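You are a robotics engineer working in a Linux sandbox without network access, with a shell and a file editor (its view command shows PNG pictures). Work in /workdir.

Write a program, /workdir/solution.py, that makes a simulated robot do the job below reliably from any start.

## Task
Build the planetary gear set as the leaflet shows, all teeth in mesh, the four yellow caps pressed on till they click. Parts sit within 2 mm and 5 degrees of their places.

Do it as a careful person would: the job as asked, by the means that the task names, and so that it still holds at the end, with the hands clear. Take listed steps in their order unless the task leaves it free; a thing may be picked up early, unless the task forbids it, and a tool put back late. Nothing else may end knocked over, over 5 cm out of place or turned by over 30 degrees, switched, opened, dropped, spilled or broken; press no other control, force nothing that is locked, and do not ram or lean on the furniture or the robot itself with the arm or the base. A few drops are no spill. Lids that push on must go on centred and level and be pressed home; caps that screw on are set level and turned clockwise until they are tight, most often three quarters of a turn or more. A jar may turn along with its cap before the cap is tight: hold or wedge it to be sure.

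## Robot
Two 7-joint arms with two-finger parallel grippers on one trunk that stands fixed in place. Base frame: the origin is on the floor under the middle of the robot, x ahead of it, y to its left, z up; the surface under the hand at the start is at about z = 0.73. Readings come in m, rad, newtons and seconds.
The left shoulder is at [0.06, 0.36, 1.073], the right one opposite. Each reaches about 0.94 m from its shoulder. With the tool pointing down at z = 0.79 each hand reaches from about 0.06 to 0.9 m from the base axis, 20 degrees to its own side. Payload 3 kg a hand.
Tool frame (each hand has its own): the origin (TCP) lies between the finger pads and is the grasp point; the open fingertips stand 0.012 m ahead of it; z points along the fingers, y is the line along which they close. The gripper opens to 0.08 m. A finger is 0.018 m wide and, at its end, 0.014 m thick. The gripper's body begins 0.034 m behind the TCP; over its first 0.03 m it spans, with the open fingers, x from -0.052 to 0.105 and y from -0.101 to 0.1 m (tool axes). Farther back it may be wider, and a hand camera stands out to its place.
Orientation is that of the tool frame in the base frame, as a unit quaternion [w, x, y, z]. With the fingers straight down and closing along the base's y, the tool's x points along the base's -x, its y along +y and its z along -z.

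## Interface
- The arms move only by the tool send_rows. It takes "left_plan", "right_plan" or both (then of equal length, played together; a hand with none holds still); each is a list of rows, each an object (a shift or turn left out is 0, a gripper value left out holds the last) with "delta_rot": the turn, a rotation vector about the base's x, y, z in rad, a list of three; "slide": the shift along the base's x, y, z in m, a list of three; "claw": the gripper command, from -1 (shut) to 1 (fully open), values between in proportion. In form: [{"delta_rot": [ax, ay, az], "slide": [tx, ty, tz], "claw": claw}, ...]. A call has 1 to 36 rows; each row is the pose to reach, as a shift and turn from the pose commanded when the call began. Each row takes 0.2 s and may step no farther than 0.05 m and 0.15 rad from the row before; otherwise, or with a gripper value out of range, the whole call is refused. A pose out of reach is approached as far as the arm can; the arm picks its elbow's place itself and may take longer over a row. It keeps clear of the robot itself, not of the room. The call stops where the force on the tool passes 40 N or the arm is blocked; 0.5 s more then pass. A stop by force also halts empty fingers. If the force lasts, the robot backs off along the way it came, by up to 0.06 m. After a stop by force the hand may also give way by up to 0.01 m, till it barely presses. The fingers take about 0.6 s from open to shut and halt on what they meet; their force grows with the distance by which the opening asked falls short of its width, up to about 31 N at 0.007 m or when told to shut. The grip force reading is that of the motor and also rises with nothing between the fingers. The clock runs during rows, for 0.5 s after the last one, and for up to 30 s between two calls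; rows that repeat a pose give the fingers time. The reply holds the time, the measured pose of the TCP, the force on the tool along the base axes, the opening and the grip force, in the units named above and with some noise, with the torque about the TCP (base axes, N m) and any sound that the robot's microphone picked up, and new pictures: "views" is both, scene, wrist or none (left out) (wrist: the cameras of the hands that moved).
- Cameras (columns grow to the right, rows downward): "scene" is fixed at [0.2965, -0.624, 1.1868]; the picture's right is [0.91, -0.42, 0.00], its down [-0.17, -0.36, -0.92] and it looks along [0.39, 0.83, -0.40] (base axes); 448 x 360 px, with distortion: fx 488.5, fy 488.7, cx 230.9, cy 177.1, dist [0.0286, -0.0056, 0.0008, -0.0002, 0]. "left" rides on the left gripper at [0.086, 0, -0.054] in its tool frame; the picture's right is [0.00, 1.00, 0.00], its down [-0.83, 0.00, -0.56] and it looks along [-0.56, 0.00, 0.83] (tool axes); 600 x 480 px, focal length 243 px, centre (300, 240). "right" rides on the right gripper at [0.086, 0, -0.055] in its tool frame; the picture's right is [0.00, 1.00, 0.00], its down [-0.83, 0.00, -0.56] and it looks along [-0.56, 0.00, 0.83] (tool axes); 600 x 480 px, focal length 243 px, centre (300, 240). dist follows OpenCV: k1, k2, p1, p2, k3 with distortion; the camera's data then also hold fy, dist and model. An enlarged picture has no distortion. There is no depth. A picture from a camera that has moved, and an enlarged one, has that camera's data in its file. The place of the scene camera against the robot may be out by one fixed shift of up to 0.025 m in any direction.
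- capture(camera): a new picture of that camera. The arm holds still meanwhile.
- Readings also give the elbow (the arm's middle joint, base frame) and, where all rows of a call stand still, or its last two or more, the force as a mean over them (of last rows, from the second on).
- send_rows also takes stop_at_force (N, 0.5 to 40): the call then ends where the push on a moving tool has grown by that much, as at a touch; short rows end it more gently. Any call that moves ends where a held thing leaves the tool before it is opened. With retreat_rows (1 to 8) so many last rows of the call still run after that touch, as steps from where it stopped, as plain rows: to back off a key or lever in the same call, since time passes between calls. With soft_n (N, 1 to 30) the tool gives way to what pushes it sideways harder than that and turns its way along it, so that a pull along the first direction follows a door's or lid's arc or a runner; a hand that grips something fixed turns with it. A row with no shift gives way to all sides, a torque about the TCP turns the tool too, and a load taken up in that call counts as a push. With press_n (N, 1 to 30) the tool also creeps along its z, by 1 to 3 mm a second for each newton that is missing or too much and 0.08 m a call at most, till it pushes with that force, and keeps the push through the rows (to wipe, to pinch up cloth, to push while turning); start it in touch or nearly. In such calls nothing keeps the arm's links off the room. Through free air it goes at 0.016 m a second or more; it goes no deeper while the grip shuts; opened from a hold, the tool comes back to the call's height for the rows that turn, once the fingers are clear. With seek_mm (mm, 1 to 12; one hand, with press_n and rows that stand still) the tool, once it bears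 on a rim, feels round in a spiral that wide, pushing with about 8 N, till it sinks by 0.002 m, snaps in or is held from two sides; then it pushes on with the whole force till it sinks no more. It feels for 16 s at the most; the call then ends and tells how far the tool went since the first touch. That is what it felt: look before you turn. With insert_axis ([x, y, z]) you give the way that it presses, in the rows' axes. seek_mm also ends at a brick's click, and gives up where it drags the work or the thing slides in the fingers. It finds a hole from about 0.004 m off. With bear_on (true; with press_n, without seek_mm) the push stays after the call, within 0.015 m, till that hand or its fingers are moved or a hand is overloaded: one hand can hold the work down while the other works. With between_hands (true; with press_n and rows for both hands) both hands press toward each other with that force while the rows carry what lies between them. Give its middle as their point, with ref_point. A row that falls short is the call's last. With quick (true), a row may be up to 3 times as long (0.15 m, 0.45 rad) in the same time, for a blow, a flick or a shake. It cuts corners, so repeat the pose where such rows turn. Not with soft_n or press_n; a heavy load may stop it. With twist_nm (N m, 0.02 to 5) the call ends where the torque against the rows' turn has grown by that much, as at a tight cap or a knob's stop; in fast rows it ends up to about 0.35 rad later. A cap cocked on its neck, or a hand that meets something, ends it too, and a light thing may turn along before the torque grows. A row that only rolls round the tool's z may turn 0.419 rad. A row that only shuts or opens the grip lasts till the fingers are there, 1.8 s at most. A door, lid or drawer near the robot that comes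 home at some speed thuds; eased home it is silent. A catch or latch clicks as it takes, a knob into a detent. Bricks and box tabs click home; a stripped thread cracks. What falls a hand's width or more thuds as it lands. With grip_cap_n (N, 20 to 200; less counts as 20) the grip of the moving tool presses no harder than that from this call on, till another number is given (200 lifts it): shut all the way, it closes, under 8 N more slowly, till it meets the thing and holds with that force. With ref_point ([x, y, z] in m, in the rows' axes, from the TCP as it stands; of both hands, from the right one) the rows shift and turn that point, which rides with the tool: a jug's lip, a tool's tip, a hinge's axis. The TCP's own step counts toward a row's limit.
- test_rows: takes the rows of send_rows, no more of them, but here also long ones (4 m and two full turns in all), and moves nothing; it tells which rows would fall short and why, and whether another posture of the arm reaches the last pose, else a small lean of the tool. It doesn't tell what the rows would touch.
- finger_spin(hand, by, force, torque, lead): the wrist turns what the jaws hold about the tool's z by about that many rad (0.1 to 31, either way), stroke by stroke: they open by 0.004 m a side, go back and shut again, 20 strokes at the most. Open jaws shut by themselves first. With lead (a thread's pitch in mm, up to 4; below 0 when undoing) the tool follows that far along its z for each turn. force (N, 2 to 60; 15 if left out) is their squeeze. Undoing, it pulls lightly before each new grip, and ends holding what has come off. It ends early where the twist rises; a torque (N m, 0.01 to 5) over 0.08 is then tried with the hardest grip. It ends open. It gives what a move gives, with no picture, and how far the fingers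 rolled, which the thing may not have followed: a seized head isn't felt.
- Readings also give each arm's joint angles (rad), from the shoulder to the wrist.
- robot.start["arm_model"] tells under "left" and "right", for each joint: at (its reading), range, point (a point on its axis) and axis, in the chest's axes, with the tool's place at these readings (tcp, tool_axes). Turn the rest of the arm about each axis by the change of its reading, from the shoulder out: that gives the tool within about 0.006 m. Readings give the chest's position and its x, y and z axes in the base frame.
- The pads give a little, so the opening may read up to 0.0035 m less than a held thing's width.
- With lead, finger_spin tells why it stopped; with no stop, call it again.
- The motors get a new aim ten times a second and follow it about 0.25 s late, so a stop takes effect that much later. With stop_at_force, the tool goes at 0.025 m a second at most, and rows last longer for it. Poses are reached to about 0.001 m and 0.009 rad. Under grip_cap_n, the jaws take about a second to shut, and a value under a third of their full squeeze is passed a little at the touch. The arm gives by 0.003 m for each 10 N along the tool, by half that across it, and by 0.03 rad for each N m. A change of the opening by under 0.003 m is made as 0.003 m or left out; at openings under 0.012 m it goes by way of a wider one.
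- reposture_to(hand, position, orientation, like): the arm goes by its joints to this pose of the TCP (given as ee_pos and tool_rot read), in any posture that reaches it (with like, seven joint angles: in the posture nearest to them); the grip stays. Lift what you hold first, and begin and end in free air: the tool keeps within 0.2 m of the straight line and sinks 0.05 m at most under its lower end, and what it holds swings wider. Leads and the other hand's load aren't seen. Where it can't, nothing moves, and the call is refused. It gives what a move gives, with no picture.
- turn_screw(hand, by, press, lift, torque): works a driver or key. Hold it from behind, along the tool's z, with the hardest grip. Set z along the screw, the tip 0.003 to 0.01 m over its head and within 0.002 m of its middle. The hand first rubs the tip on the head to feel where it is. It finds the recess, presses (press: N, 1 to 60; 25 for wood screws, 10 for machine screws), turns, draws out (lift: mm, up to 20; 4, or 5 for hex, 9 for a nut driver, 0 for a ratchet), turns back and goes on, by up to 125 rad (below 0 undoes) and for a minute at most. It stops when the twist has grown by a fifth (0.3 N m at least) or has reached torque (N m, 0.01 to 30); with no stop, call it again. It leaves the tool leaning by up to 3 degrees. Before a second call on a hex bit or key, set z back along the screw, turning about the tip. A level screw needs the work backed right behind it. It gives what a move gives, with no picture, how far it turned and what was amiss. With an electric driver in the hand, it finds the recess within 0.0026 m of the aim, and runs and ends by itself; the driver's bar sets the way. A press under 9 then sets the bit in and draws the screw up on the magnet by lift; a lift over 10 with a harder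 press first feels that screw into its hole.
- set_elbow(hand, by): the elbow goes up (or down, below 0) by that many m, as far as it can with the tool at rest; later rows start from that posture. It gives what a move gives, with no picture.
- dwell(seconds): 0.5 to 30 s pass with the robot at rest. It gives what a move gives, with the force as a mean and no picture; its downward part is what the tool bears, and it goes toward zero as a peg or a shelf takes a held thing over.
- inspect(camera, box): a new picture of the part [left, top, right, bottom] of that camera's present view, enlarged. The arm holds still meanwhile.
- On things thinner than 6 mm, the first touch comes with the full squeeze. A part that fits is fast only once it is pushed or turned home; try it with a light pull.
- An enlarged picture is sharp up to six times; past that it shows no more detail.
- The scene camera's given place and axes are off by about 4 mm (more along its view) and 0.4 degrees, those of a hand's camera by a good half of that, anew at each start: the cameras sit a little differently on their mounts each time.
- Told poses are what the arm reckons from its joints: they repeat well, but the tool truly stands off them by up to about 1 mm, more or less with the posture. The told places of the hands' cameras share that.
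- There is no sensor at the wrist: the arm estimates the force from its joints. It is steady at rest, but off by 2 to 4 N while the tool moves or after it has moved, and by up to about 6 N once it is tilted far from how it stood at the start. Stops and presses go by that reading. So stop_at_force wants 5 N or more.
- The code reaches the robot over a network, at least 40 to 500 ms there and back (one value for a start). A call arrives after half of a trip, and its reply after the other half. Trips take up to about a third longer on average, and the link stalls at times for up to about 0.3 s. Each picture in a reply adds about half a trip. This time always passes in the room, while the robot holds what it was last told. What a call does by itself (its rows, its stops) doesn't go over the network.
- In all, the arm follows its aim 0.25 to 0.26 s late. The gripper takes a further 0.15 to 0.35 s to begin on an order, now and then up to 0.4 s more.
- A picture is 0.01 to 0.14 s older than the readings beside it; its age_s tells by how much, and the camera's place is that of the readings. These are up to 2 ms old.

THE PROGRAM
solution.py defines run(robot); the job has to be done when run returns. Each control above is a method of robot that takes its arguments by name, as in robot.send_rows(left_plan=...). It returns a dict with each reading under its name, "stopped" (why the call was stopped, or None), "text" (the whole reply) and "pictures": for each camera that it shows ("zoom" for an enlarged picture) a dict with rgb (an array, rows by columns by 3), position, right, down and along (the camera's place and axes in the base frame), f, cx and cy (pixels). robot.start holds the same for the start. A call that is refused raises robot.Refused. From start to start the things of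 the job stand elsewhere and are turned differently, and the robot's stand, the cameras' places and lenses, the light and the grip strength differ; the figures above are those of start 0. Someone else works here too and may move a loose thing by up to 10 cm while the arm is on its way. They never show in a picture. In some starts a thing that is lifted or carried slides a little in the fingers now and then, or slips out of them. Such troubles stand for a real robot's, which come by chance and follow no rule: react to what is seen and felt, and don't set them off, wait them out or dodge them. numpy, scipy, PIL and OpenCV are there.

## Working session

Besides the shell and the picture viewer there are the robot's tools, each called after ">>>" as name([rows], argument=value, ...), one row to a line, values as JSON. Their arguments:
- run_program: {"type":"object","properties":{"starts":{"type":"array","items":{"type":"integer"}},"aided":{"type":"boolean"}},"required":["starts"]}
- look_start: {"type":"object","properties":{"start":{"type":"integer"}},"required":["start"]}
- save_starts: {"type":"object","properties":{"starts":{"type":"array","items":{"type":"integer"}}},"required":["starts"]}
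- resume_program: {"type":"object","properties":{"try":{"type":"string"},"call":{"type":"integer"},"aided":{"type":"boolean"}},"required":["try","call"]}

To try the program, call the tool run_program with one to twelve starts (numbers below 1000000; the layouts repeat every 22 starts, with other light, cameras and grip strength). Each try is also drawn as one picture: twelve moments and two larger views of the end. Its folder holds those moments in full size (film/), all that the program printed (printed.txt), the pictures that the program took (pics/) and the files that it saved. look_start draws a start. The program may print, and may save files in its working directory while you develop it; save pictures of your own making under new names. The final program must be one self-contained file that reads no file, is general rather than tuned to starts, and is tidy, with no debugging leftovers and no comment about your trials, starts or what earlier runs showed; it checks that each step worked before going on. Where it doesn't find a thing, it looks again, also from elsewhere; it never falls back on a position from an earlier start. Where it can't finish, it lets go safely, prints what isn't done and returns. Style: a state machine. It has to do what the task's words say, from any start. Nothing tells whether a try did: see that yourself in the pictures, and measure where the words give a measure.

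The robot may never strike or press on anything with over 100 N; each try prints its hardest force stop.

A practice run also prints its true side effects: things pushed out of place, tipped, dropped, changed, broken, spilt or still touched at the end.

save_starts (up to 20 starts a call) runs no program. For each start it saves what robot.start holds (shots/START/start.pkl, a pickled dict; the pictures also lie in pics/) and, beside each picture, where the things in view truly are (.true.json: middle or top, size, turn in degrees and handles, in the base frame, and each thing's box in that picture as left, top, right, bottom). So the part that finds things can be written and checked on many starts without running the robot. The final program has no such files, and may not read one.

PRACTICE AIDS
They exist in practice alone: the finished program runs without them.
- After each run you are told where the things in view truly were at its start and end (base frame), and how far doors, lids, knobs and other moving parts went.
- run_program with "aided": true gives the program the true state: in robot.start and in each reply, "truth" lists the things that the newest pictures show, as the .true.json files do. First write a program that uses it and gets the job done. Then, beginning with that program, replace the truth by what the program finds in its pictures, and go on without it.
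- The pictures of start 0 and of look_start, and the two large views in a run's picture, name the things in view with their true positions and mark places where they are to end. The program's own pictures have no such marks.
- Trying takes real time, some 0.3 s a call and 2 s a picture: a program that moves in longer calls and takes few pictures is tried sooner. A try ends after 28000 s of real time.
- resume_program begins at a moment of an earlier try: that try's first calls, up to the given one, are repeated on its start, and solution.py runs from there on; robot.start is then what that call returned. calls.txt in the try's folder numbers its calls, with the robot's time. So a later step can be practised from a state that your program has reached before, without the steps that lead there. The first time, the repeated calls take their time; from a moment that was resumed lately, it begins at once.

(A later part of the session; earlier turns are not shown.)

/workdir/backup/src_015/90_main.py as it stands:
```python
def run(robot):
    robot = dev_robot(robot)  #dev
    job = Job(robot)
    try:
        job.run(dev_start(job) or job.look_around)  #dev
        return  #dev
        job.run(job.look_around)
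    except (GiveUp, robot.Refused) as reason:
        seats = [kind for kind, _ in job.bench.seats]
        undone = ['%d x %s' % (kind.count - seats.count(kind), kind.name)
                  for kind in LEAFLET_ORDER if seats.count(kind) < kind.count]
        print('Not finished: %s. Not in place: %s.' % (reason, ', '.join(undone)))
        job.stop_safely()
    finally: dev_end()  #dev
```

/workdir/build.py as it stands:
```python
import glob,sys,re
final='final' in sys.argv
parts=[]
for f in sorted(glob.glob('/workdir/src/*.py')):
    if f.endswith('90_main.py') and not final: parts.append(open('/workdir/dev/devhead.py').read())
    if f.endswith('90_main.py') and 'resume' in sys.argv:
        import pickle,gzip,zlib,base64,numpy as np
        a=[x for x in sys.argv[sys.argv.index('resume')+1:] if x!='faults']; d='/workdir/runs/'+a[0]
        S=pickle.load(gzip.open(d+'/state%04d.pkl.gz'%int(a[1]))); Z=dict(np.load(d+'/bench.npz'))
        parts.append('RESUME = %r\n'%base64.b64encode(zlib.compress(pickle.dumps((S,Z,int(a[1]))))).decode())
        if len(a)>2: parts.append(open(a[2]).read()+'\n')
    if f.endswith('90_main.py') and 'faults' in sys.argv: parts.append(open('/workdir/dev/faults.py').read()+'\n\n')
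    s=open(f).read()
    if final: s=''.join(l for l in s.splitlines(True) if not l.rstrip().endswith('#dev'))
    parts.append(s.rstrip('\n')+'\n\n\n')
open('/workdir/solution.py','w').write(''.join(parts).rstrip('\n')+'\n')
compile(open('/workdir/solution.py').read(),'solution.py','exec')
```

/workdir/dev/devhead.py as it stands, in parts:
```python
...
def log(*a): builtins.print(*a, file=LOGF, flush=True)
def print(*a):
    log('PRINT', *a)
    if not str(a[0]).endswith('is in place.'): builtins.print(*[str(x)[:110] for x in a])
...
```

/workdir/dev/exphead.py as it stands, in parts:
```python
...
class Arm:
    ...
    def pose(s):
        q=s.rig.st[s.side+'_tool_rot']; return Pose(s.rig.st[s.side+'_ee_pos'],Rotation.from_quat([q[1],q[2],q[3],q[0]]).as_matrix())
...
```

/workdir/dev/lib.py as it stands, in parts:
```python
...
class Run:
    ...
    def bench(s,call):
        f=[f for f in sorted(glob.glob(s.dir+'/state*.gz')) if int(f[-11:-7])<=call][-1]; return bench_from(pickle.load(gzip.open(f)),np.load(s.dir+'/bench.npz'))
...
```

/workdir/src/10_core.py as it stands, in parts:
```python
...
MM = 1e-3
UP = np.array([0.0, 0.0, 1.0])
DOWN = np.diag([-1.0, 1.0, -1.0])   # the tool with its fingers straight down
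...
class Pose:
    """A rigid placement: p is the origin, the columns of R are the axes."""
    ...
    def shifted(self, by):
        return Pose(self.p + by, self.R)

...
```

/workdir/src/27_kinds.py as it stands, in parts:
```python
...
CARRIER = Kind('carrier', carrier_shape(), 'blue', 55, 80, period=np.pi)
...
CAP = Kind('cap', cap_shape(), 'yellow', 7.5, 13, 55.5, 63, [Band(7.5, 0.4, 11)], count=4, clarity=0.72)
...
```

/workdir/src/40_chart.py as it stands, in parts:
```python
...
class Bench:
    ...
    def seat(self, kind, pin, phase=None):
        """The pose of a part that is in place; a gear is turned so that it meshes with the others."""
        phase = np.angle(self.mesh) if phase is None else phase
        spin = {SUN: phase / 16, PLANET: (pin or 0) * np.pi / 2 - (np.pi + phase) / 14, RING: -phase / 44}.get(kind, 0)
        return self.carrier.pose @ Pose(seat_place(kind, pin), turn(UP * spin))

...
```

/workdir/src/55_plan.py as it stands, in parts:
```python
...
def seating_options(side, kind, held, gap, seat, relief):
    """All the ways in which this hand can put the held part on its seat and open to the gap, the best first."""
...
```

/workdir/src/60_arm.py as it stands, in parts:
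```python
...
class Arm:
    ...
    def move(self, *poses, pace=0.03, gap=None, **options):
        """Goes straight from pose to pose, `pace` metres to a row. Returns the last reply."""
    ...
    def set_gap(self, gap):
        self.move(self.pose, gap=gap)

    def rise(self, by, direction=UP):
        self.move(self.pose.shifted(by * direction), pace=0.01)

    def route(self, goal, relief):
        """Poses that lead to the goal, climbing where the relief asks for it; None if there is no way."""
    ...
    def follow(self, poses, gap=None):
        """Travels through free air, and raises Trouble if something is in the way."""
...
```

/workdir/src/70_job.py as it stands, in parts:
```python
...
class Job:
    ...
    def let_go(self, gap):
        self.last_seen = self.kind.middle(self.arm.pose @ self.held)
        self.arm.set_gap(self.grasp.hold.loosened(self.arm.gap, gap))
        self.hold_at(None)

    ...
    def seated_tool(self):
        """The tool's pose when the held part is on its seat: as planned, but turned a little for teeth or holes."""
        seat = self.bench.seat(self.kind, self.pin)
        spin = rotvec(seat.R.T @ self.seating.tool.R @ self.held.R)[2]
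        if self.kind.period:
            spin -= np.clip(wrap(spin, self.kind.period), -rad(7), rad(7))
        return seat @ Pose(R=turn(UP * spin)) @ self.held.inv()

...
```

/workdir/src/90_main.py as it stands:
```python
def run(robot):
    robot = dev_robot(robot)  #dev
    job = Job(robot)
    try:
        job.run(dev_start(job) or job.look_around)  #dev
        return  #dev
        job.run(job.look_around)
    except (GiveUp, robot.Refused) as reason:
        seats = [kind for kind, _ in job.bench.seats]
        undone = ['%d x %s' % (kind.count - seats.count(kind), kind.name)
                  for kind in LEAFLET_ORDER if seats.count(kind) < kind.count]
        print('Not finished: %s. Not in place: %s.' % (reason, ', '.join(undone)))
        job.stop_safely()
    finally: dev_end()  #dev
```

```bash
cd /workdir; cat src/25_parts.py | sed -n 1,108p; cat runs/016_start5/calls.txt | sed -n 570,580p | cut -c1-400
```

```text
def bored_profile(outside, bore, bevel):
    """A closed profile: the outside from foot to top, then down a bevelled bore."""
    height = outside[-1][1]
    inside = [(bore + bevel, height), (bore, height - bevel), (bore, bevel), (bore + bevel, 0)]
    return inside[-1:] + outside + inside + outside[:1]


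def disc_profile(radius, z0, z1, bevel=0.42):
    return [(radius - bevel, z0), (radius, z0 + bevel), (radius, z1 - bevel), (radius - bevel, z1)]


def hub_profile(radius, z0, z1, bevel=0.42):
    return [(radius, z0), (radius, z1 - bevel), (radius - bevel, z1)]


def thrust_shape():
    s = Shape()
    s.lathe(bored_profile(disc_profile(13, 0, 4), 6.15, 0.65))
    s.tube(0, 4, 6.15, 13)
    return s


def bearing_shape():
    s = Shape()
    s.lathe(bored_profile(disc_profile(15.95, 0, 10), 6.15, 0.65))
    s.lathe([(15, 10), (13.45, 10), (13.05, 9.6), (8.95, 9.6), (8.55, 10), (7, 10)])
    s.lathe([(7, 0), (8.55, 0), (8.95, 0.4), (13.05, 0.4), (13.45, 0), (15, 0)])
    s.tube(0, 10, 6.15, 15.95)
    return s


def sun_shape():
    s = Shape()
    s.lathe(bored_profile(disc_profile(13.75, 0, 14) + hub_profile(11, 14, 31), 6.15, 0.65))
    s.tube(0, 14, 6.15, 13.75, wall=False)
    s.tube(13.4, 31, 6.15, 11)
    s.teeth(16, 13.75, 17.6, 0, 14, (1.6, 1.3, 0.55), 1.9)
    return s


def bush_shape():
    s = Shape()
    s.lathe(bored_profile(disc_profile(9.52, 0, 4.1) + hub_profile(6.22, 4.1, 18.55), 4.12, 0.45), count=30)
    s.tube(0, 4.1, 4.12, 9.52)
    s.tube(3.5, 18.55, 4.12, 6.22)
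    return s


def planet_shape():
    s = Shape()
    s.lathe(bored_profile(disc_profile(11.75, 0, 14), 6.3, 0.8))
    s.tube(0, 14, 6.3, 11.75, wall=False)
    s.teeth(14, 11.75, 15.6, 0, 14, (1.5, 1.35, 0.55), 1.8)
    return s


def ring_shape():
    s = Shape()
    s.lathe([(46.7, 0), (52, 0), (52, 16.7), (52, 29.4), (51.65, 29.75), (48.5, 29.75), (48.15, 29.4),
             (48.15, 16.3), (46.7, 16.3), (46.7, 0)], count=90)
    s.tube(0, 16.3, 46.7, 52)
    s.tube(15.7, 29.75, 48.15, 52)
    s.teeth(44, 46.7, 42.5, 0, 18, (1.8, 1.2, 0.7), 1.7)
    return s


def plate_shape():
    s = Shape()
    s.lathe([(16.5, 0), (16.5, 15), (11.9, 15), (11.3, 14.4), (11.3, 0), (16.5, 0)])
    s.tube(0, 15, 11.3, 16.5)
    for angle in np.arange(4) * np.pi / 2:
        e, side = heading(angle), heading(angle + np.pi / 2)
        s.lathe([(8.5, 4.8), (4.35, 4.8), (4.35, 0), (8.5, 0)], 30 * e[:2], 16, fine=True)
        s.lathe([(0, 0), (8.5, 0), (8.5, 4.8), (0, 4.8)], 30 * e[:2], 14,
                (angle - np.pi / 2, angle + np.pi / 2), fine=True)
        s.tube(0, 4.8, 4.35, 8.5, 30 * e[:2], wall=False)
        s.tube(0, 4.8, 0, 8.5, 19 * e[:2], wall=False)
        for n in (side, -side):
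            s.line(14 * e + 8.5 * n + 4.8 * UP, 30 * e + 8.5 * n + 4.8 * UP, UP, n)
            s.line(14 * e + 8.5 * n, 30 * e + 8.5 * n, -UP, n)
    return s


def cap_shape():
    s = Shape()
    s.lathe([(4.12, 8), (4.12, 0.63), (4.75, 0), (7.15, 0), (7.5, 0.35), (7.5, 8.25), (7.5, 11), (6.3, 13), (0, 13)],
            count=30)
    s.tube(0, 11, 4.12, 7.5)
    s.tube(8, 13, 0, 6.3, wall=False)
    return s


def carrier_shape():
    s = Shape()
    s.lathe([(54.85, 24), (54.85, 31.5), (54.35, 32), (0, 32)], count=100)
    s.tube(24, 32, 0, 54.85)
    pins = [((0, 0), 6, 80, 1.5, 2.25)] + [(30 * heading(k * np.pi / 2)[:2], 3.95, 63, 1, 1.5) for k in range(4)]
    for k, (at, r, top, inset, drop) in enumerate(pins):
        s.lathe([(9, 32), (r, 32), (r, top - drop), (r - inset, top), (0, top)], at, 20, fine=k > 0)
        s.tube(31.4, top - drop, 0, r, at)
        s.tube(top - drop - 1, top, 0, r - inset, at, wall=False)
    corners = np.array([(74.7, 64.7, 15.4), (-74.7, 64.7, 15.4), (-74.7, -64.7, 15.4), (74.7, -64.7, 15.4)])
    for a, b in zip(corners, np.roll(corners, -1, axis=0)):
        s.line(a, b, UP, np.cross(b - a, UP), 30)
    s.flats = lattice(span(-75, 75, 1), span(-65, 65, 1), [15.4]) * MM
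    return s


570 741.9 s test_rows
571 745.4 s send_rows
572 745.5 s inspect
573 746.9 s send_rows
574 747.0 s test_rows
575 749.5 s send_rows
576 755.1 s send_rows
577 756.6 s send_rows
578 756.7 s inspect
579 757.2 s test_rows
580 759.7 s send_rows
```

```bash
cd /workdir; cat dev/devhead.py; ls dev; cat shots/0/*left*.true.json 2>/dev/null | head -c 600; ls shots | head -30
```

```text
import pickle, time, os, builtins
np.set_printoptions(precision=2, suppress=True, linewidth=220)
LOGF = open('log.txt', 'w'); VIEWS = []; T0 = time.time(); DEV = {'n': 0, 't': 0}
def log(*a): builtins.print(*a, file=LOGF, flush=True)
def print(*a):
    log('PRINT', *a)
    if not str(a[0]).endswith('is in place.'): builtins.print(*[str(x)[:110] for x in a])
class dev_robot:
    def __init__(s, r):
        s.r = r; s.start = r.start; s.Refused = r.Refused; DEV['robot'] = s
        if RESUME:
            s.start = dict(r.start, pictures={h: dict(f=243, rgb=np.zeros((480, 600, 3)), position=[0, 0, 0], right=[1, 0, 0], down=[0, 1, 0], along=[0, 0, 1]) for h in ('left', 'right')})
    def __getattr__(s, k):
        def f(**a):
            DEV['n'] += 1; r = getattr(s.r, k)(**a); DEV['t'] = r.get('time_s', DEV['t']); return r
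        return f
def log_move(arm, goal, st, opt):
    h = arm.side
    extra = [l[:150] for l in st['text'].split('\n') if not any(l.startswith(x) for x in ('time_s', 'left_', 'right_', 'stops so far', 'chest', 'left joints', 'right joints', 'stopped'))]
    log(' #%d %s t%.0f' % (DEV['n'], h[0], st['time_s']), 'p', (arm.pose.p * 1e3).round(1), 'e', ((arm.pose.p - goal.p) * 1e3).round(1), '%.1f' % deg(np.linalg.norm(rotvec(arm.pose.R @ goal.R.T))), 'F', st[h + '_ft_force'], 'gap %.1f/%.0fN' % (arm.gap * 1e3, st[h + '_finger_force']), 'el %.0f/%.0f j %s' % (arm.elbow_swing() * 1e3, arm.elbow[1] * 1e3, ','.join('%.1f' % x for x in st[h + '_joint angles'][:3])), ','.join(opt), 'STOP ' + st['stopped'][11:100] if st['stopped'] else '', extra or '')
def log_view(arm, v):
    v.index = len(VIEWS)
    VIEWS.append(dict(call=DEV['n'], side=arm.side, f=v.f, centre=v.centre, told=(v.told.p, v.told.R), corr=(arm.correction.p, arm.correction.R), tc=arm.table_chroma, tool=(arm.pose.p, arm.pose.R), gap=arm.gap, fits=[]))
def log_fit(v, kind, pose, ms, tag):
    log('   v%d' % v.index, kind.name, 'q %.2f n %d' % (quality(ms), sum(len(m.weight) for m in ms)), 'at', (kind.middle(pose) * 1e3).round(1), 'tilt %.1f' % deg(pose.tilt), tag)
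    VIEWS[v.index]['fits'].append(dict(kind=kind.name, pose=(pose.p, pose.R), tag=tag, q=quality(ms), pixels=ms[0].pixels.astype(np.float32), weight=ms[0].weight.astype(np.float16)))
def log_state(job, state):
    log('==', state.__name__, job.kind and job.kind.name, job.pin, 'call', DEV['n'], 't', DEV['t'], 'rt %.0f' % (time.time() - T0))
    if state.__name__ in ('choose', 'locate', 'search'):
        b = job.bench; P = lambda p: (p.p, p.R)
        pickle.dump(dict(carrier=P(b.carrier.pose), seats=[(k.name, p) for k, p in b.seats], loose=[(p.kind.name, P(p.pose)) for p in b.loose], posts=b.posts, mesh=b.mesh, clutter=np.packbits(b.clutter), side=job.arm.side, state=state.__name__, last_seen=job.last_seen,
                         arms={s: dict(pose=P(a.pose), gap=a.gap, mount=P(a.mount), corr=P(a.correction), tc=a.table_chroma, f=a.f) for s, a in job.arms.items()}), __import__('gzip').open('state%04d.pkl.gz' % DEV['n'], 'wb'))
        dev_end()
def log_bench(b):
    np.savez_compressed('bench.npz', ground=b.ground, top=b.top, bare=b.bare)
    log('stock', [(p.kind.name[:5], (p.middle * 1e3).round().astype(int).tolist(), round(deg(p.pose.tilt))) for p in b.loose], 'missing', [k.name for k in b.missing()])
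def log_plan(job):
    g = job.grasp
    log('   plan', g.side, 'cost %.1f' % g.cost, 'direct', g.direct, 'tilt %.0f' % deg(job.part.pose.tilt), 'pitch %.0f' % deg(g.hold.pitch), 'held', g.hold.pose.p * 1e3, 'lean %.0f roll %.0f twist %.0f gap %.1f' % (-deg(np.arcsin(g.tool.R[2, 0])), deg(np.arcsin(g.tool.R[2, 1])), deg(wrist_turn(g.side, g.tool.p, g.tool.R)), g.gap * 1e3))
def dev_end(): pickle.dump(VIEWS, open('views.pkl', 'wb'))
RESUME = None; EXPERIMENT = None
def dev_start(job):
    if not RESUME: return None
    import base64, zlib
    S, Z, call = pickle.loads(zlib.decompress(base64.b64decode(RESUME))); DEV['n'] = call
    N = {k.name: k for k in LEAFLET_ORDER}; B = job.bench
    B.ground, B.top, B.bare = Z['ground'], Z['top'], Z['bare']; B.carrier = Part(CARRIER, Pose(*S['carrier'])); B.seats = [(N[k], p) for k, p in S['seats']]
    B.loose = [Part(N[k], Pose(*p)) for k, p in S['loose']]; B.posts = S['posts']; B.mesh = S['mesh']; B.clutter = np.unpackbits(S['clutter'])[:CELLS[0] * CELLS[1]].reshape(CELLS) > 0
    for h, a in job.arms.items():
        m = S['arms'][h]; a.mount, a.correction, a.table_chroma, a.f = Pose(*m['mount']), Pose(*m['corr']), m['tc'], m['f']
    job.arm = job.arms[S['side']]; job.last_seen = S['last_seen']; log_bench(B)
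    if S['state'] != 'choose': job.kind, job.pin = B.next_seat()
    if EXPERIMENT:
        def experiment(): return EXPERIMENT(job)
        return experiment
    return getattr(job, S['state'])


base.py
cal.pkl
data.py
detours.py
devhead.py
drops.py
ed.py
exp1.py
exp2.py
exphead.py
faults.py
g1.py
g2.py
g3.py
g4.py
geo.py
heldstat.py
lg.sh
lib.py
mont.py
qstat.py
relief.py
ringoff.py
search.pkl
show.py
stockfits.py
t1.py
t10.py
t11.py
t12.py
t13.py
t2.py
t3.py
t4.py
t5.py
t6.py
t7.py
t8.py
t9.py
t_cal.py
t_search.py
truth.py
v1.py
x_spread.py
0
1
10
11
12
13
14
15
16
17
18
19
2
3
4
5
6
7
8
9
```

```bash
cd /workdir; cat > dev/x_press.py <<'EOF'
def EXPERIMENT(job):
    R = DEV['robot']
    def truth(tag):
        r = R.capture(camera=job.arm.side)
        print(tag, [(t.get('name'), t.get('middle') or t.get('top')) for t in r['truth'] if 'cap' in str(t.get('name')) and abs((t.get('middle') or t.get('top'))[0] - 0.588) < 0.01] if isinstance(r['truth'], list) else r['truth'])
        log(str(r['truth'])[:3000])
    state = job.choose
    while state.__name__ != 'insert':
        state = state()
    arm, kind = job.arm, job.kind
    arm.move(job.seated_tool().shifted(UP * 2.5 * MM), pace=2.5 * MM, stop_at_force=6)
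    truth('held')
    job.let_go(job.seating.gap); arm.move(arm.pose.shifted(UP * 8 * MM), arm.pose.shifted(UP * (CARRIER.height + 25 * MM - kind.seat)), pace=8 * MM)
    truth('released')
    held = Pose([0, 0, 12 * MM + CAP.height], DOWN)
    relief = job.bench.relief()
    option = seating_options(arm.side, CAP, held, 0, job.bench.seat(CAP, job.pin), relief)[0]
    arm.set_gap(0)
    arm.follow(arm.route(option.tool.shifted(UP * 12 * MM), relief))
    for f in (8, 16, 26, 38):
        arm.move(option.tool.shifted(-UP * 14 * MM), pace=MM, stop_at_force=f)
        truth('pressing %d' % f)
        arm.move(option.tool.shifted(UP * 30 * MM), pace=8 * MM)
        truth('after %d' % f)
        arm.move(option.tool.shifted(UP * 6 * MM), pace=8 * MM)
    return None
EOF
python3 build.py resume 016_start5 551 dev/x_press.py
```

```text
(no output)
```

>>> resume_program(try="016_start5", call=551, aided=true)

```text
start 5: the program crashed; ended at 739 s after 18 calls; force stops 0; side effects: pl cap3 is still touched; picture: runs/017_start5/film.png
truly, at the start (base frame, m): planet carrier middle [0.62, -0.015, 0.77], turned -90.0 degrees; thrust ring middle [0.592, 0.139, 0.749], turned -90.0 degrees; sun gear middle [0.544, 0.329, 0.754], turned 75.0 degrees; ring gear middle [0.701, 0.35, 0.754], turned -74.0 degrees; carrier plate middle [0.758, 0.093, 0.744], turned -8.0 degrees; pilot bearing middle [0.529, 0.131, 0.74], turned -99.0 degrees; flanged bush middle [0.791, -0.361, 0.743], turned -86.0 degrees; planet gear middle [0.677, -0.136, 0.746], turned -104.0 degrees; flanged bush middle [0.77, -0.268, 0.748], turned 19.0 degrees; planet gear middle [0.534, -0.323, 0.744], turned 150.0 degrees; flanged bush middle [0.609, -0.112, 0.738],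 turned 21.0 degrees; planet gear middle [0.652, -0.351, 0.746], turned 2.0 degrees; flanged bush middle [0.692, -0.295, 0.748], turned 167.0 degrees; planet gear middle [0.664, -0.403, 0.746], turned 136.0 degrees; retaining cap middle [0.777, -0.196, 0.745], turned 25.0 degrees; retaining cap middle [0.583, -0.334, 0.745], turned -150.0 degrees
truly, at the end (base frame, m): planet carrier middle [0.62, -0.015, 0.77], turned -90.0 degrees; thrust ring middle [0.62, -0.015, 0.764], turned -55.0 degrees; sun gear middle [0.62, -0.015, 0.781], turned 47.0 degrees; ring gear middle [0.62, -0.015, 0.777], turned -123.0 degrees; carrier plate middle [0.62, -0.015, 0.788], turned -90.0 degrees; pilot bearing middle [0.529, 0.131, 0.74], turned -99.0 degrees; flanged bush middle [0.62, 0.015, 0.771], turned -77.0 degrees; planet gear middle [0.62, 0.015, 0.773], turned -26.0 degrees; flanged bush middle [0.65, -0.015, 0.771], turned 26.0 degrees; planet gear middle [0.59, -0.015, 0.773], turned 164.0 degrees; flanged bush middle [0.59, -0.015, 0.771], turned -167.0 degrees; flanged bush middle [0.62, -0.045, 0.771], turned -127.0 degrees; planet gear middle [0.62, -0.045, 0.773], turned -130.0 degrees; retaining cap middle [0.62, 0.015, 0.792], turned 99.0 degrees; retaining cap middle [0.65, -0.015, 0.792], turned -154.0 degrees; retaining cap middle [0.62, -0.045, 0.792], turned 28.0 degrees
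Traceback (most recent call last):
  File "solution.py", line 2091, in run
    job.run(dev_start(job) or job.look_around)  #dev
    ~~~~~~~^^^^^^^^^^^^^^^^^^^^^^^^^^^^^^^^^^^
  File "solution.py", line 1492, in run
    state = state()
  File "solution.py", line 2054, in experiment
    def experiment(): return EXPERIMENT(job)
                             ~~~~~~~~~~^^^^^
  File "solution.py", line 2071, in EXPERIMENT
    truth('held')
    ~~~~~^^^^^^^^
  File "solution.py", line 2064, in truth
    print(tag, [(t.get('name'), t.get('middle') or t.get('top')) for t in r['truth'] if 'cap' in str(t.get('name')) and abs((t.get('middle') or t.get('top'))[0] - 0.588) < 0.01] if isinstance(r['truth'], list) else r['truth'])
                                                                                                                            ~~~~~~~~~~~~~~~~~~~~~~~~~~~~~~~~~^^^
TypeError: 'NoneType' object is not subscriptable
```

```bash
cd /workdir; f=$(find shots/0 -name "*.true.json" | head -1); head -c 900 $f; sed -i "s/^        print(tag.*/        log('TRUTH', tag, [t for t in r['truth'] if 'cap' in str(t)])/; /log(str(r/d" dev/x_press.py; python3 build.py resume 016_start5 551 dev/x_press.py
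```

```text
{"time_s": 0.0, "things": [{"name": "planet carrier", "centre": [0.707, 0.18, 0.77], "size": [0.15, 0.13, 0.08], "yaw": -84.0, "tilt": 0, "foot_top_z": [0.73, 0.81], "box": [204, 175, 296, 232]}, {"name": "thrust ring", "centre": [0.636, 0.339, 0.749], "size": [0.026, 0.026, 0.004], "yaw": -87.0, "tilt": 0, "foot_top_z": [0.747, 0.751], "box": [185, 177, 196, 183]}, {"name": "sun gear", "centre": [0.605, 0.587, 0.75], "size": [0.035, 0.035, 0.031], "yaw": 36.0, "tilt": 19, "foot_top_z": [0.727, 0.773], "box": [141, 142, 154, 154]}, {"name": "ring gear", "centre": [0.786, 0.506, 0.754], "size": [0.104, 0.104, 0.03], "yaw": 96.0, "tilt": 0, "foot_top_z": [0.739, 0.769], "box": [201, 134, 240, 158]}, {"name": "carrier plate", "centre": [0.792, 0.345, 0.746], "size": [0.077, 0.077, 0.015], "yaw": 98.0, "tilt": 0, "foot_top_z": [0.739, 0.754], "box": [236, 164, 263, 178]}, {"name": "pilot bea
```

>>> resume_program(try="016_start5", call=551, aided=true)

```text
start 5: the program ran to its end; ended at 771 s after 43 calls; force stops 0; side effects: none; picture: runs/018_start5/film.png
truly, at the start (base frame, m): planet carrier middle [0.62, -0.015, 0.77], turned -90.0 degrees; thrust ring middle [0.592, 0.139, 0.749], turned -90.0 degrees; sun gear middle [0.544, 0.329, 0.754], turned 75.0 degrees; ring gear middle [0.701, 0.35, 0.754], turned -74.0 degrees; carrier plate middle [0.758, 0.093, 0.744], turned -8.0 degrees; pilot bearing middle [0.529, 0.131, 0.74], turned -99.0 degrees; flanged bush middle [0.791, -0.361, 0.743], turned -86.0 degrees; planet gear middle [0.677, -0.136, 0.746], turned -104.0 degrees; flanged bush middle [0.77, -0.268, 0.748], turned 19.0 degrees; planet gear middle [0.534, -0.323, 0.744], turned 150.0 degrees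; flanged bush middle [0.609, -0.112, 0.738], turned 21.0 degrees; planet gear middle [0.652, -0.351, 0.746], turned 2.0 degrees; flanged bush middle [0.692, -0.295, 0.748], turned 167.0 degrees; planet gear middle [0.664, -0.403, 0.746], turned 136.0 degrees; retaining cap middle [0.777, -0.196, 0.745], turned 25.0 degrees; retaining cap middle [0.583, -0.334, 0.745], turned -150.0 degrees
truly, at the end (base frame, m): planet carrier middle [0.62, -0.015, 0.77], turned -90.0 degrees; sun gear middle [0.62, -0.015, 0.781], turned 47.0 degrees; ring gear middle [0.62, -0.015, 0.777], turned -123.0 degrees; carrier plate middle [0.62, -0.015, 0.788], turned -90.0 degrees; pilot bearing middle [0.529, 0.131, 0.74], turned -99.0 degrees; flanged bush middle [0.62, 0.015, 0.771], turned -77.0 degrees; planet gear middle [0.62, 0.015, 0.773], turned -26.0 degrees; planet gear middle [0.59, -0.015, 0.773], turned 164.0 degrees; planet gear middle [0.65, -0.015, 0.773], turned 38.0 degrees; flanged bush middle [0.62, -0.045, 0.771], turned -127.0 degrees; planet gear middle [0.62, -0.045, 0.773], turned -130.0 degrees; retaining cap middle [0.62, 0.015, 0.792], turned 99.0 degrees; retaining cap middle [0.65, -0.015, 0.792], turned -154.0 degrees; retaining cap middle [0.62, -0.045, 0.792], turned 28.0 degrees; retaining cap middle [0.59, -0.015, 0.793], turned -76.0 degrees; ring gear parts board middle [0.662, 0.24, 0.74], turned -90.0 degrees
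```

```bash
cd /workdir; sed -n '/== insert\|TRUTH held/,$p' runs/018_start5/log.txt | python3 -c "
import sys,re
for l in sys.stdin:
    if l.startswith('TRUTH'):
        print(l[:22], re.findall(r\"'centre': (\[0.59[^\]]*\]).*?'tilt': (\d+), 'foot_top_z': (\[[^\]]*\])\", l))
    else: print(l[:200].rstrip())
"
```

```text
TRUTH held [{'name': ' [('[0.59, -0.015, 0.796]', '1', '[0.789, 0.802]')]
 #570 r t739 p [587.7 -15.2 803.7] e [-0.4 -0.3 -0.5] 0.5 F [0.8, -0.4, 0.2] gap 20.1/0N el -60/-170 j 0.9,0.7,-0.4
 #571 r t742 p [587.4 -15.2 853.1] e [-0.3  0.  -0.1] 0.2 F [0.5, 0.2, -3.4] gap 20.1/0N el -55/-185 j 1.0,0.6,-0.4
TRUTH released [{'name [('[0.59, -0.015, 0.793]', '0', '[0.787, 0.8]')]
 #573 r t743 p [587.4 -15.1 852.9] e [ 0.   0.1 -0.2] 0.0 F [0.4, 0.3, -3.3] gap 0.0/29N el -55/-185 j 1.0,0.6,-0.4
 #574 r t744 p [588.2 -14.5 822.9] e [-0.1 -0.2 -0.1] 0.1 F [1.4, -1.8, -0.5] gap 0.0/28N el -38/-193 j 0.8,0.6,-0.2
 #575 r t748 p [588.6 -14.4 811.6] e [ 0.3 -0.1 14.6] 0.4 F [3.1, -1.4, 0.2] gap 0.0/29N el -43/-187 j 0.8,0.6,-0.3 stop_at_force STOP row 17 (right hand): the force on the tool changed by as much as
TRUTH pressing 8 [{'na [('[0.59, -0.015, 0.793]', '0', '[0.787, 0.8]')]
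 #577 r t750 p [588.2 -14.8 840.9] e [-0.1 -0.5 -0.1] 0.2 F [1.1, -3.4, -2.2] gap 0.0/28N el -41/-195 j 0.8,0.6,-0.3
TRUTH after 8 [{'name' [('[0.59, -0.015, 0.793]', '0', '[0.787, 0.8]')]
 #579 r t751 p [587.8 -13.7 817.2] e [-0.5  0.6  0.2] 0.2 F [2.3, -1.5, -1.2] gap 0.0/28N el -41/-189 j 0.8,0.6,-0.3
 #580 r t754 p [588.4 -14.1 811.4] e [ 0.1  0.2 14.4] 0.2 F [1.9, -0.6, 1.4] gap 0.0/28N el -42/-188 j 0.8,0.6,-0.3 stop_at_force STOP row 14 (right hand): the force on the tool changed by as much as
TRUTH pressing 16 [{'n [('[0.59, -0.015, 0.793]', '0', '[0.787, 0.8]')]
 #582 r t756 p [587.7 -14.6 840.9] e [-0.6 -0.3 -0.1] 0.5 F [3.2, -1.6, -3.0] gap 0.0/28N el -40/-197 j 0.8,0.6,-0.3
TRUTH after 16 [{'name [('[0.59, -0.015, 0.793]', '0', '[0.787, 0.8]')]
 #584 r t757 p [589.2 -13.8 817.1] e [0.9 0.5 0.1] 0.4 F [2.6, -0.4, -2.2] gap 0.0/28N el -40/-190 j 0.8,0.6,-0.2
 #585 r t761 p [589.4 -14.2 811.6] e [ 1.1  0.1 14.6] 0.4 F [1.2, -2.6, -0.6] gap 0.0/29N el -40/-189 j 0.8,0.6,-0.2 stop_at_force STOP row 19 (right hand): the force on the tool changed by as much as
TRUTH pressing 26 [{'n [('[0.59, -0.015, 0.793]', '0', '[0.787, 0.8]')]
 #587 r t763 p [587.5 -14.6 840.1] e [-0.8 -0.3 -0.9] 0.3 F [2.2, -0.9, -5.1] gap 0.0/29N el -38/-198 j 0.8,0.6,-0.3
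TRUTH after 26 [{'name [('[0.59, -0.015, 0.793]', '0', '[0.787, 0.8]')]
 #589 r t764 p [587.8 -14.8 817.2] e [-0.5 -0.5  0.2] 0.4 F [2.6, -1.6, -2.4] gap 0.0/28N el -38/-192 j 0.8,0.6,-0.2
 #590 r t769 p [589.1 -13.5 811.2] e [ 0.8  0.8 14.2] 0.3 F [-9.2, -7.4, 28.6] gap 0.0/28N el -38/-190 j 0.8,0.6,-0.2 stop_at_force
TRUTH pressing 38 [{'n [('[0.59, -0.015, 0.793]', '1', '[0.787, 0.8]')]
 #592 r t770 p [587.8 -14.6 826.6] e [ -0.5  -0.3 -14.4] 0.2 F [1.2, -2.3, -2.8] gap 0.0/28N el -37/-195 j 0.8,0.6,-0.2
TRUTH after 38 [{'name [('[0.59, -0.015, 0.793]', '0', '[0.787, 0.8]')]
 #594 r t771 p [587.6 -14.4 817. ] e [-0.7 -0.1  0. ] 0.2 F [4.5, -0.6, -1.2] gap 0.0/29N el -37/-193 j 0.8,0.6,-0.2
```

```bash
cd /workdir; cat > dev/x_press.py <<'EOF'
def EXPERIMENT(job):
    R = DEV['robot']
    def truth(tag):
        r = R.capture(camera=job.arm.side)
        log('TRUTH', tag, [(t['centre'], t['tilt'], t['foot_top_z']) for t in r['truth'] if 'cap' in t['name'] and abs(t['centre'][0] - 0.59) < 0.01])
    state = job.choose
    while state.__name__ != 'insert':
        state = state()
    arm, kind = job.arm, job.kind
    seated = job.seated_tool()
    arm.move(seated.shifted(UP * 2.5 * MM), pace=2.5 * MM, stop_at_force=6)
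    truth('held')
    job.let_go(job.seating.gap); arm.move(arm.pose.shifted(UP * 8 * MM), arm.pose.shifted(UP * (CARRIER.height + 25 * MM - kind.seat)), pace=8 * MM)
    truth('released')
    held = Pose([0, 0, 12 * MM + CAP.height], DOWN)
    relief = job.bench.relief()
    option = seating_options(arm.side, CAP, held, 0, job.bench.seat(CAP, job.pin), relief)[0]
    log('option', option.tool.p, option.tool.R, seated.p, seated.R)
    arm.set_gap(0)
    arm.follow(arm.route(option.tool.shifted(UP * 3 * MM), relief))
    for f in (20, 30):
        arm.move(*[arm.pose] * 20, press_n=f)
        truth('press_n %d' % f)
    arm.move(option.tool.shifted(UP * 30 * MM), pace=8 * MM)
    truth('after')
    arm.set_gap(0.022)
    arm.move(seated.shifted(UP * 30 * MM), seated.shifted(UP * 1.5 * MM), pace=4 * MM)
    arm.set_gap(0)
    truth('regripped')
    arm.move(seated.shifted(-UP * 9 * MM), pace=MM, stop_at_force=26)
    truth('pushed')
    arm.set_gap(0.022)
    arm.rise(0.04)
    truth('end')
    return None
EOF
python3 build.py resume 016_start5 551 dev/x_press.py
```

```text
(no output)
```

>>> resume_program(try="016_start5", call=551, aided=true)

```text
start 5: the program ran to its end; ended at 768 s after 36 calls; force stops 0; side effects: none; picture: runs/019_start5/film.png
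truly, at the start (base frame, m): planet carrier middle [0.62, -0.015, 0.77], turned -90.0 degrees; thrust ring middle [0.592, 0.139, 0.749], turned -90.0 degrees; sun gear middle [0.544, 0.329, 0.754], turned 75.0 degrees; ring gear middle [0.701, 0.35, 0.754], turned -74.0 degrees; carrier plate middle [0.758, 0.093, 0.744], turned -8.0 degrees; pilot bearing middle [0.529, 0.131, 0.74], turned -99.0 degrees; flanged bush middle [0.791, -0.361, 0.743], turned -86.0 degrees; planet gear middle [0.677, -0.136, 0.746], turned -104.0 degrees; flanged bush middle [0.77, -0.268, 0.748], turned 19.0 degrees; planet gear middle [0.534, -0.323, 0.744], turned 150.0 degrees; flanged bush middle [0.609, -0.112, 0.738], turned 21.0 degrees; planet gear middle [0.652, -0.351, 0.746], turned 2.0 degrees; flanged bush middle [0.692, -0.295, 0.748], turned 167.0 degrees; planet gear middle [0.664, -0.403, 0.746], turned 136.0 degrees; retaining cap middle [0.777, -0.196, 0.745], turned 25.0 degrees; retaining cap middle [0.583, -0.334, 0.745], turned -150.0 degrees
truly, at the end (base frame, m): planet carrier middle [0.62, -0.015, 0.77], turned -90.0 degrees; sun gear middle [0.62, -0.015, 0.781], turned 47.0 degrees; ring gear middle [0.62, -0.015, 0.777], turned -123.0 degrees; carrier plate middle [0.62, -0.015, 0.788], turned -90.0 degrees; pilot bearing middle [0.529, 0.131, 0.74], turned -99.0 degrees; flanged bush middle [0.62, 0.015, 0.771], turned -77.0 degrees; planet gear middle [0.62, 0.015, 0.773], turned -26.0 degrees; planet gear middle [0.59, -0.015, 0.773], turned 164.0 degrees; planet gear middle [0.65, -0.015, 0.773], turned 38.0 degrees; flanged bush middle [0.62, -0.045, 0.771], turned -127.0 degrees; planet gear middle [0.62, -0.045, 0.773], turned -130.0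 degrees; retaining cap middle [0.62, 0.015, 0.792], turned 99.0 degrees; retaining cap middle [0.65, -0.015, 0.792], turned -154.0 degrees; retaining cap middle [0.62, -0.045, 0.792], turned 28.0 degrees; retaining cap middle [0.59, -0.015, 0.792], turned -74.0 degrees; planet parts board middle [0.66, -0.27, 0.734], turned -90.0 degrees
```

```bash
cd /workdir; sed -n '/TRUTH held/,$p' runs/019_start5/log.txt | cut -c1-260
```

```text
TRUTH held [([0.59, -0.015, 0.795], 1, [0.788, 0.801])]
 #568 r t738 p [587.1 -15.1 803.5] e [-0.2 -0.2 -0.3] 0.2 F [1.2, 0.9, -0.2] gap 20.1/0N el -59/-171 j 0.9,0.7,-0.3   
 #569 r t740 p [586.5 -15.1 852.7] e [-0.6  0.  -0.3] 0.1 F [1.8, -0.9, -3.2] gap 20.1/0N el -54/-187 j 0.9,0.6,-0.4   
TRUTH released [([0.59, -0.015, 0.793], 0, [0.787, 0.8])]
option [ 0.59 -0.01  0.81] [[-0.85 -0.52 -0.  ]
 [-0.52  0.85 -0.  ]
 [ 0.    0.   -1.  ]] [ 0.59 -0.02  0.8 ] [[-1.   -0.04  0.02]
 [-0.04  1.   -0.01]
 [-0.02 -0.02 -1.  ]]
 #571 r t741 p [586.6 -15.2 852.7] e [ 0.1 -0.1  0. ] 0.0 F [1.6, -0.8, -3.2] gap 0.0/29N el -55/-186 j 0.9,0.6,-0.4   
 #572 r t743 p [589.5 -14.3 814.5] e [1.2 0.  0.8] 0.2 F [2.6, -0.8, -1.3] gap 0.0/29N el -39/-191 j 0.8,0.6,-0.2   
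 #573 r t748 p [589.9 -13.4 810.1] e [ 0.4  0.9 -4.4] 0.2 F [-3.2, -3.3, 21.0] gap 0.0/29N el -39/-190 j 0.8,0.6,-0.2 press_n  ['heard: snap']
TRUTH press_n 20 [([0.59, -0.015, 0.792], 0, [0.786, 0.799])]
 #575 r t752 p [590.5 -13.  810.1] e [0.6 0.4 0. ] 0.3 F [-4.3, -3.9, 29.6] gap 0.0/28N el -38/-190 j 0.8,0.6,-0.2 press_n  
TRUTH press_n 30 [([0.59, -0.015, 0.792], 0, [0.786, 0.799])]
 #577 r t754 p [586.7 -15.6 824.3] e [ -1.6  -1.3 -16.4] 0.8 F [2.8, 0.4, -1.5] gap 0.0/28N el -38/-194 j 0.8,0.6,-0.2   
TRUTH after [([0.59, -0.015, 0.792], 0, [0.786, 0.799])]
 #579 r t755 p [586.6 -15.6 824.4] e [-0.1  0.   0.1] 0.0 F [2.4, 0.0, -1.4] gap 22.0/0N el -38/-194 j 0.8,0.6,-0.2   
 #580 r t760 p [588.2 -14.8 802.6] e [ 0.4  0.4 -0.5] 0.5 F [1.5, -1.0, -0.4] gap 22.0/0N el -53/-176 j 0.9,0.7,-0.3   
 #581 r t761 p [588.  -14.7 802.8] e [-0.2  0.1  0.2] 0.6 F [-0.6, 0.6, -1.1] gap 13.9/37N el -54/-175 j 0.9,0.7,-0.3   
TRUTH regripped [([0.59, -0.015, 0.792], 0, [0.786, 0.799])]
 #583 r t764 p [587.9 -14.6 802.8] e [ 0.1  0.6 10.2] 0.4 F [-6.3, -2.1, 18.9] gap 13.9/37N el -53/-175 j 0.9,0.7,-0.3 stop_at_force  
TRUTH pushed [([0.59, -0.015, 0.792], 0, [0.786, 0.799])]
 #585 r t766 p [587.9 -14.6 802.8] e [0. 0. 0.] 0.1 F [0.9, -0.4, -1.3] gap 22.0/0N el -52/-176 j 0.9,0.7,-0.3   
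 #586 r t768 p [587.7 -15.8 832.4] e [ -0.2  -1.2 -10.4] 0.5 F [2.5, -1.0, -1.6] gap 22.0/0N el -50/-185 j 0.9,0.6,-0.3   
TRUTH end [([0.59, -0.015, 0.792], 0, [0.786, 0.799])]
```

```bash
cd /workdir; grep -n "snap" runs/018_start5/log.txt | cut -c1-330; grep -h "heard" runs/01[3456]_*/log.txt | sed 's/.*\(heard[^]]*\)\].*/\1/' | sort | uniq -c; grep -h "heard: snap" runs/01[345]_*/log.txt | sed 's/.* e \(\[[^]]*\]\).*F \(\[[^]]*\]\).*j [^ ]* \(.*\)/\1 \2 \3/' | awk '{print}' | sort | head -150 | cut -c1-110 | column -c 230 | head -80
```

```text
31: #575 r t748 p [588.6 -14.4 811.6] e [ 0.3 -0.1 14.6] 0.4 F [3.1, -1.4, 0.2] gap 0.0/29N el -43/-187 j 0.8,0.6,-0.3 stop_at_force STOP row 17 (right hand): the force on the tool changed by as much as was asked; the commanded ['heard: snap']
    163 heard: snap'
      1 heard: thud'
      1 heard: thud, thud'bash: column: command not found
```

```bash
cd /workdir; grep -h "Trouble" runs/01[1-6]_*/printed.txt | grep -v forced | sort | uniq -c | sort -rn; ls -d runs/01[1-6]_* | wc -l; cat src/35_fit.py
```

```text
      5 Trouble: the fingers did not close on the carrier plate as planned
      4 Trouble: the fingers did not close on the planet gear as planned
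      4 Trouble: stopped in row 5 (left hand): the held thing left the tool; the commanded pose is now the measured one
      3 Trouble: stopped in row 8 (left hand): the held thing left the tool; the commanded pose is now the measured one
      3 Trouble: stopped in row 4 (left hand): the held thing left the tool; the commanded pose is now the measured one
      2 Trouble: the sun gear has left the fingers
      2 Trouble: the planet gear has left the fingers
      2 Trouble: stopped in row 5 (right hand): the held thing left the tool; the commanded pose is now the measured one
      2 Trouble: stopped in row 1 (right hand): the held thing left the tool; the commanded pose is now the measured one
      1 Trouble: the fingers did not close on the ring gear as planned
      1 Trouble: the carrier plate has left the fingers
      1 Trouble: stopped in row 9 (right hand): the held thing left the tool; the commanded pose is now the measured one
      1 Trouble: stopped in row 9 (left hand): the held thing left the tool; the commanded pose is now the measured one
      1 Trouble: stopped in row 8 (right hand): the held thing left the tool; the commanded pose is now the measured one
      1 Trouble: stopped in row 7 (right hand): the held thing left the tool; the commanded pose is now the measured one
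      1 Trouble: stopped in row 6 (right hand): the held thing left the tool; the commanded pose is now the measured one
      1 Trouble: stopped in row 6 (left hand): the held thing left the tool; the commanded pose is now the measured one
      1 Trouble: stopped in row 4 (right hand): the held thing left the tool; the commanded pose is now the measured one
      1 Trouble: stopped in row 13 (right hand): the held thing left the tool; the commanded pose is now the measured one
      1 Trouble: stopped in row 13 (left hand): the held thing left the tool; the commanded pose is now the measured one
      1 Trouble: stopped in row 12 (right hand): the held thing left the tool; the commanded pose is now the measured one
      1 Trouble: stopped in row 11 (right hand): the held thing left the tool; the commanded pose is now the measured one
53
# ---------------------------------------------------------------- fitting shapes to pictures

def solve_step(jacobian, matches, stiffness):
    weight = np.concatenate([m.weight for m in matches])
    offset = np.concatenate([m.offset for m in matches])
    return np.linalg.solve(jacobian.T @ (jacobian * weight[:, None]) + np.diag(np.square(stiffness)),
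                           jacobian.T @ (weight * offset))


def refine(views, kind, pose, reach=1.0 * MM, hidden=None, level=False, fine=True, every=1, final=1.5):
    """Draws a pose that is about `reach` off onto the edges of the views. Returns it and its matches."""
    pixels = max(reach * views[0].scale(kind.middle(pose)), final)
    steps = np.geomspace(pixels, final, 2 + int(2.5 * np.log(pixels / final)))
    for pixels in (*steps, final):
        matches = [Matches(v, kind.shape, pose, pixels, hidden, fine, every) for v in views]
        pivot = kind.middle(pose)
        stiffness = pixels * np.array([150, 150, 150, 1e6 if level else 6, 1e6 if level else 6, 6])
        step = solve_step(np.vstack([m.jacobian(pivot) for m in matches]), matches, stiffness)
        pose = pose.turned(step[3:], pivot).shifted(step[:3])
    return pose, matches


def quality(matches):
    """The mean support that the pictures give the visible edges: about 0.6 for a good fit."""
    weight = np.concatenate([m.weight for m in matches])
    return float(weight.sum() / max(len(weight), 30))


def evidence(matches):
    """Support beyond chance, summed over the edges, so that a pose that explains more wins."""
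    return float(sum((m.weight - 0.25).sum() for m in matches))


def best_phase(views, kind, pose, hidden=None):
    """The pose turned about its axis so that teeth or arms lie on the pictured ones."""
    tries = [pose.turned(pose.axis * kind.period * k / 6, pose.p) for k in range(6)]
    reach = max(1.5, kind.period / 14 * kind.radius * views[0].scale(kind.middle(pose)))
    return max(tries, key=lambda t: evidence([Matches(v, kind.shape, t, reach, hidden) for v in views]))


def refine_around(view, kind, pose, hidden, level=False):
    """Like refine for a pose that may be some mm off: it starts from places all round, farther if need be."""
    final = max(2, 0.5 * MM * view.scale(kind.middle(pose)))
    best = []
    for spread in (2.5 * MM, 4.5 * MM, 1.2 * MM):
        shifts = [view.camera.R @ heading(k * np.pi / 3 + len(best) / 2) * spread for k in range(6)]
        fits = [refine([view], kind, pose.shifted(shift), 1.5 * MM, hidden, level, every=3, final=final)
                for shift in [0] + shifts]
        best.append(refine([view], kind, max(fits, key=lambda fit: evidence(fit[1]))[0], 0.7 * MM, hidden, level))
        if quality(best[-1][1]) > 0.8 * kind.clarity:
            break
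    return max(best, key=lambda fit: evidence(fit[1]))


class EdgeSearch:
    """Slides shapes over one view, redrawn as a camera aimed straight at the sought place would see it."""

    BINS = 8

    def __init__(self, view, near, size, slack, taken):
        self.near = np.array(near, float)
        ahead = self.near - view.camera.p
        self.pixel = max(0.3 * MM, size / 70)
        self.margin = int(slack / self.pixel)
        half = int(1.25 * size / self.pixel) + self.margin
        R = turn(turn_between(view.camera.axis, unit(ahead))) @ view.camera.R
        self.face = View(None, np.linalg.norm(ahead) / self.pixel, (half, half), Pose(view.camera.p, R), Pose())
        grid = np.dstack(np.meshgrid(np.arange(2 * half + 1), np.arange(2 * half + 1)))
        source = view.project(view.camera.p + self.face.rays(grid))
        smooth = cv2.GaussianBlur(view.rgb, (0, 0), max(0.4 * self.pixel * view.scale(self.near), 0.3))
        self.face.rgb = cv2.remap(smooth, source.astype(np.float32), None, cv2.INTER_LINEAR,
                                  borderMode=cv2.BORDER_REPLICATE)
        gx, gy = self.face.gradient(0.6)
        maps = []
        for angle in np.arange(self.BINS) * np.pi / self.BINS:
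            c, s = np.float32(np.cos(angle)), np.float32(np.sin(angle))
            strength = np.maximum(np.linalg.norm(gx * c + gy * s, axis=2) - np.linalg.norm(gx * s - gy * c, axis=2), 0)
            worth = strength / (strength + 5) * view.inside(source)
            maps.append(cv2.GaussianBlur(worth, (0, 0), 1.0) - 0.6 * cv2.GaussianBlur(worth, (0, 0), 5.0) - 0.03)
        self.windows = np.lib.stride_tricks.sliding_window_view(
            np.array(maps, np.float32), (2 * self.margin + 1,) * 2, axis=(1, 2))
        self.free = np.ones(self.windows.shape[-2:], np.uint8)
        for point in taken:
            centre = self.face.project(point) - half + self.margin
            cv2.circle(self.free, np.clip(centre, -999, 999).astype(int).tolist(), int(0.4 * size / self.pixel), 0, -1)

    def slide(self, kind, R, fine):
        """The best score of the part in this attitude, and its pose there."""
        pose = kind.with_middle(self.near, R)
        local, tangents = kind.shape.seen_edges(pose.local(self.face.camera.p), fine, 2)
        pixels = self.face.project(pose(local))
        along = self.face.project(pose(local + 1e-4 * tangents)) - pixels
        bins = np.round(np.arctan2(along[:, 0], -along[:, 1]) / np.pi * self.BINS).astype(int) % self.BINS
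        x, y = np.clip(np.round(pixels).astype(int) - self.margin, 0, self.windows.shape[1] - 1).T
        scores = self.free * self.windows[bins, y, x].sum(axis=0) / np.sqrt(len(bins) + 1)
        row, column = np.unravel_index(np.argmax(scores), scores.shape)
        pixel = self.face.centre + [column - self.margin, row - self.margin]
        return scores[row, column], kind.with_middle(self.face.on_level(pixel, self.near[2]), R)


def attitudes(kind, spacing):
    """Attitudes that cover the directions in which the part's axis may point."""
    for tilt in np.linspace(0, kind.max_tilt, 1 + round(kind.max_tilt / spacing)):
        count = max(1, round(2 * np.pi * np.sin(tilt) / spacing))
        for angle in np.arange(count) * 2 * np.pi / count:
            yield turn(heading(angle) * tilt)


def distinct(found, count):
    """The best few of some scored poses that differ from each other."""
    poses = []
    for _, pose in sorted(found, key=lambda f: -f[0]):
        if all(pose.axis @ other.axis < np.cos(rad(4)) or np.linalg.norm(pose.p - other.p) > 3 * MM
               for other in poses):
            poses.append(pose)
        if len(poses) == count:
            break
    return poses


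def search_part(view, kind, near, slack, hidden, taken=(), possible=lambda pose: True):
    """The pose of a part whose middle is within `slack` of a point, however it lies, and its matches.

    The search passes over the points that are taken, and prefers the poses that are possible."""
    search = EdgeSearch(view, near, kind.size, slack, taken)
    spins = [turn(UP * kind.period * k / kind.phases) for k in range(kind.phases)]
    fine = kind.phases > 1

    def worth(fit):
        return possible(fit[0]), evidence(fit[1])

    def best_fits(poses):
        fits = [refine([view], kind, pose, 3.5 * search.pixel, hidden, fine=fine, every=2, final=2.0) for pose in poses]
        poses = [pose for pose, _ in sorted(fits, key=worth)[-3:]]
        if kind.period:
            poses = [best_phase([view], kind, pose, hidden) for pose in poses]
        return [refine([view], kind, pose, 2 * search.pixel, hidden) for pose in poses]

    found = [search.slide(kind, R @ spin, fine) for R in attitudes(kind, rad(11)) for spin in spins]
    upright = distinct(found[:len(spins)], 1)
    nudges = [turn(heading(k * np.pi / 3) * rad(5)) for k in range(6)]
    found += [search.slide(kind, nudge @ pose.R, fine) for pose in distinct(found, 6) for nudge in nudges]
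    fits = best_fits(upright + distinct(found, 8))
    if kind.max_tilt > np.pi / 2:
        fits += best_fits([kind.end_for_end(max(fits, key=worth)[0])])
    return max(fits, key=worth)


def fit_carrier_and_mount(views, pose, correction):
    """The carrier's place on the table, the error of the camera's told place, and the least support in any view."""
    for pixels in (16, 16, 12, 12, 8, 8, 5, 5, 3, 2, 1.5, 1.2, 1.2):
        matches, rows = [], []
        for view in views:
            view.camera = view.told @ correction
            m = Matches(view, CARRIER.shape, pose, pixels, every=2 if pixels > 2 else 1)
            of_camera = -m.jacobian(view.camera.p).reshape(-1, 2, 3) @ view.camera.R
            rows.append(np.hstack([m.jacobian(pose.p)[:, [0, 1, 5]], of_camera.reshape(-1, 6)]))
            matches.append(m)
        step = solve_step(np.vstack(rows), matches, pixels * np.array([100, 100, 10, 200, 200, 200, 250, 250, 250]))
        pose = pose.turned(UP * step[2], pose.p).shifted([step[0], step[1], 0])
        correction = correction @ Pose(step[3:6], turn(step[6:]))
    return pose, correction, min(quality([Matches(view, CARRIER.shape, pose, 3)]) for view in views)
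```

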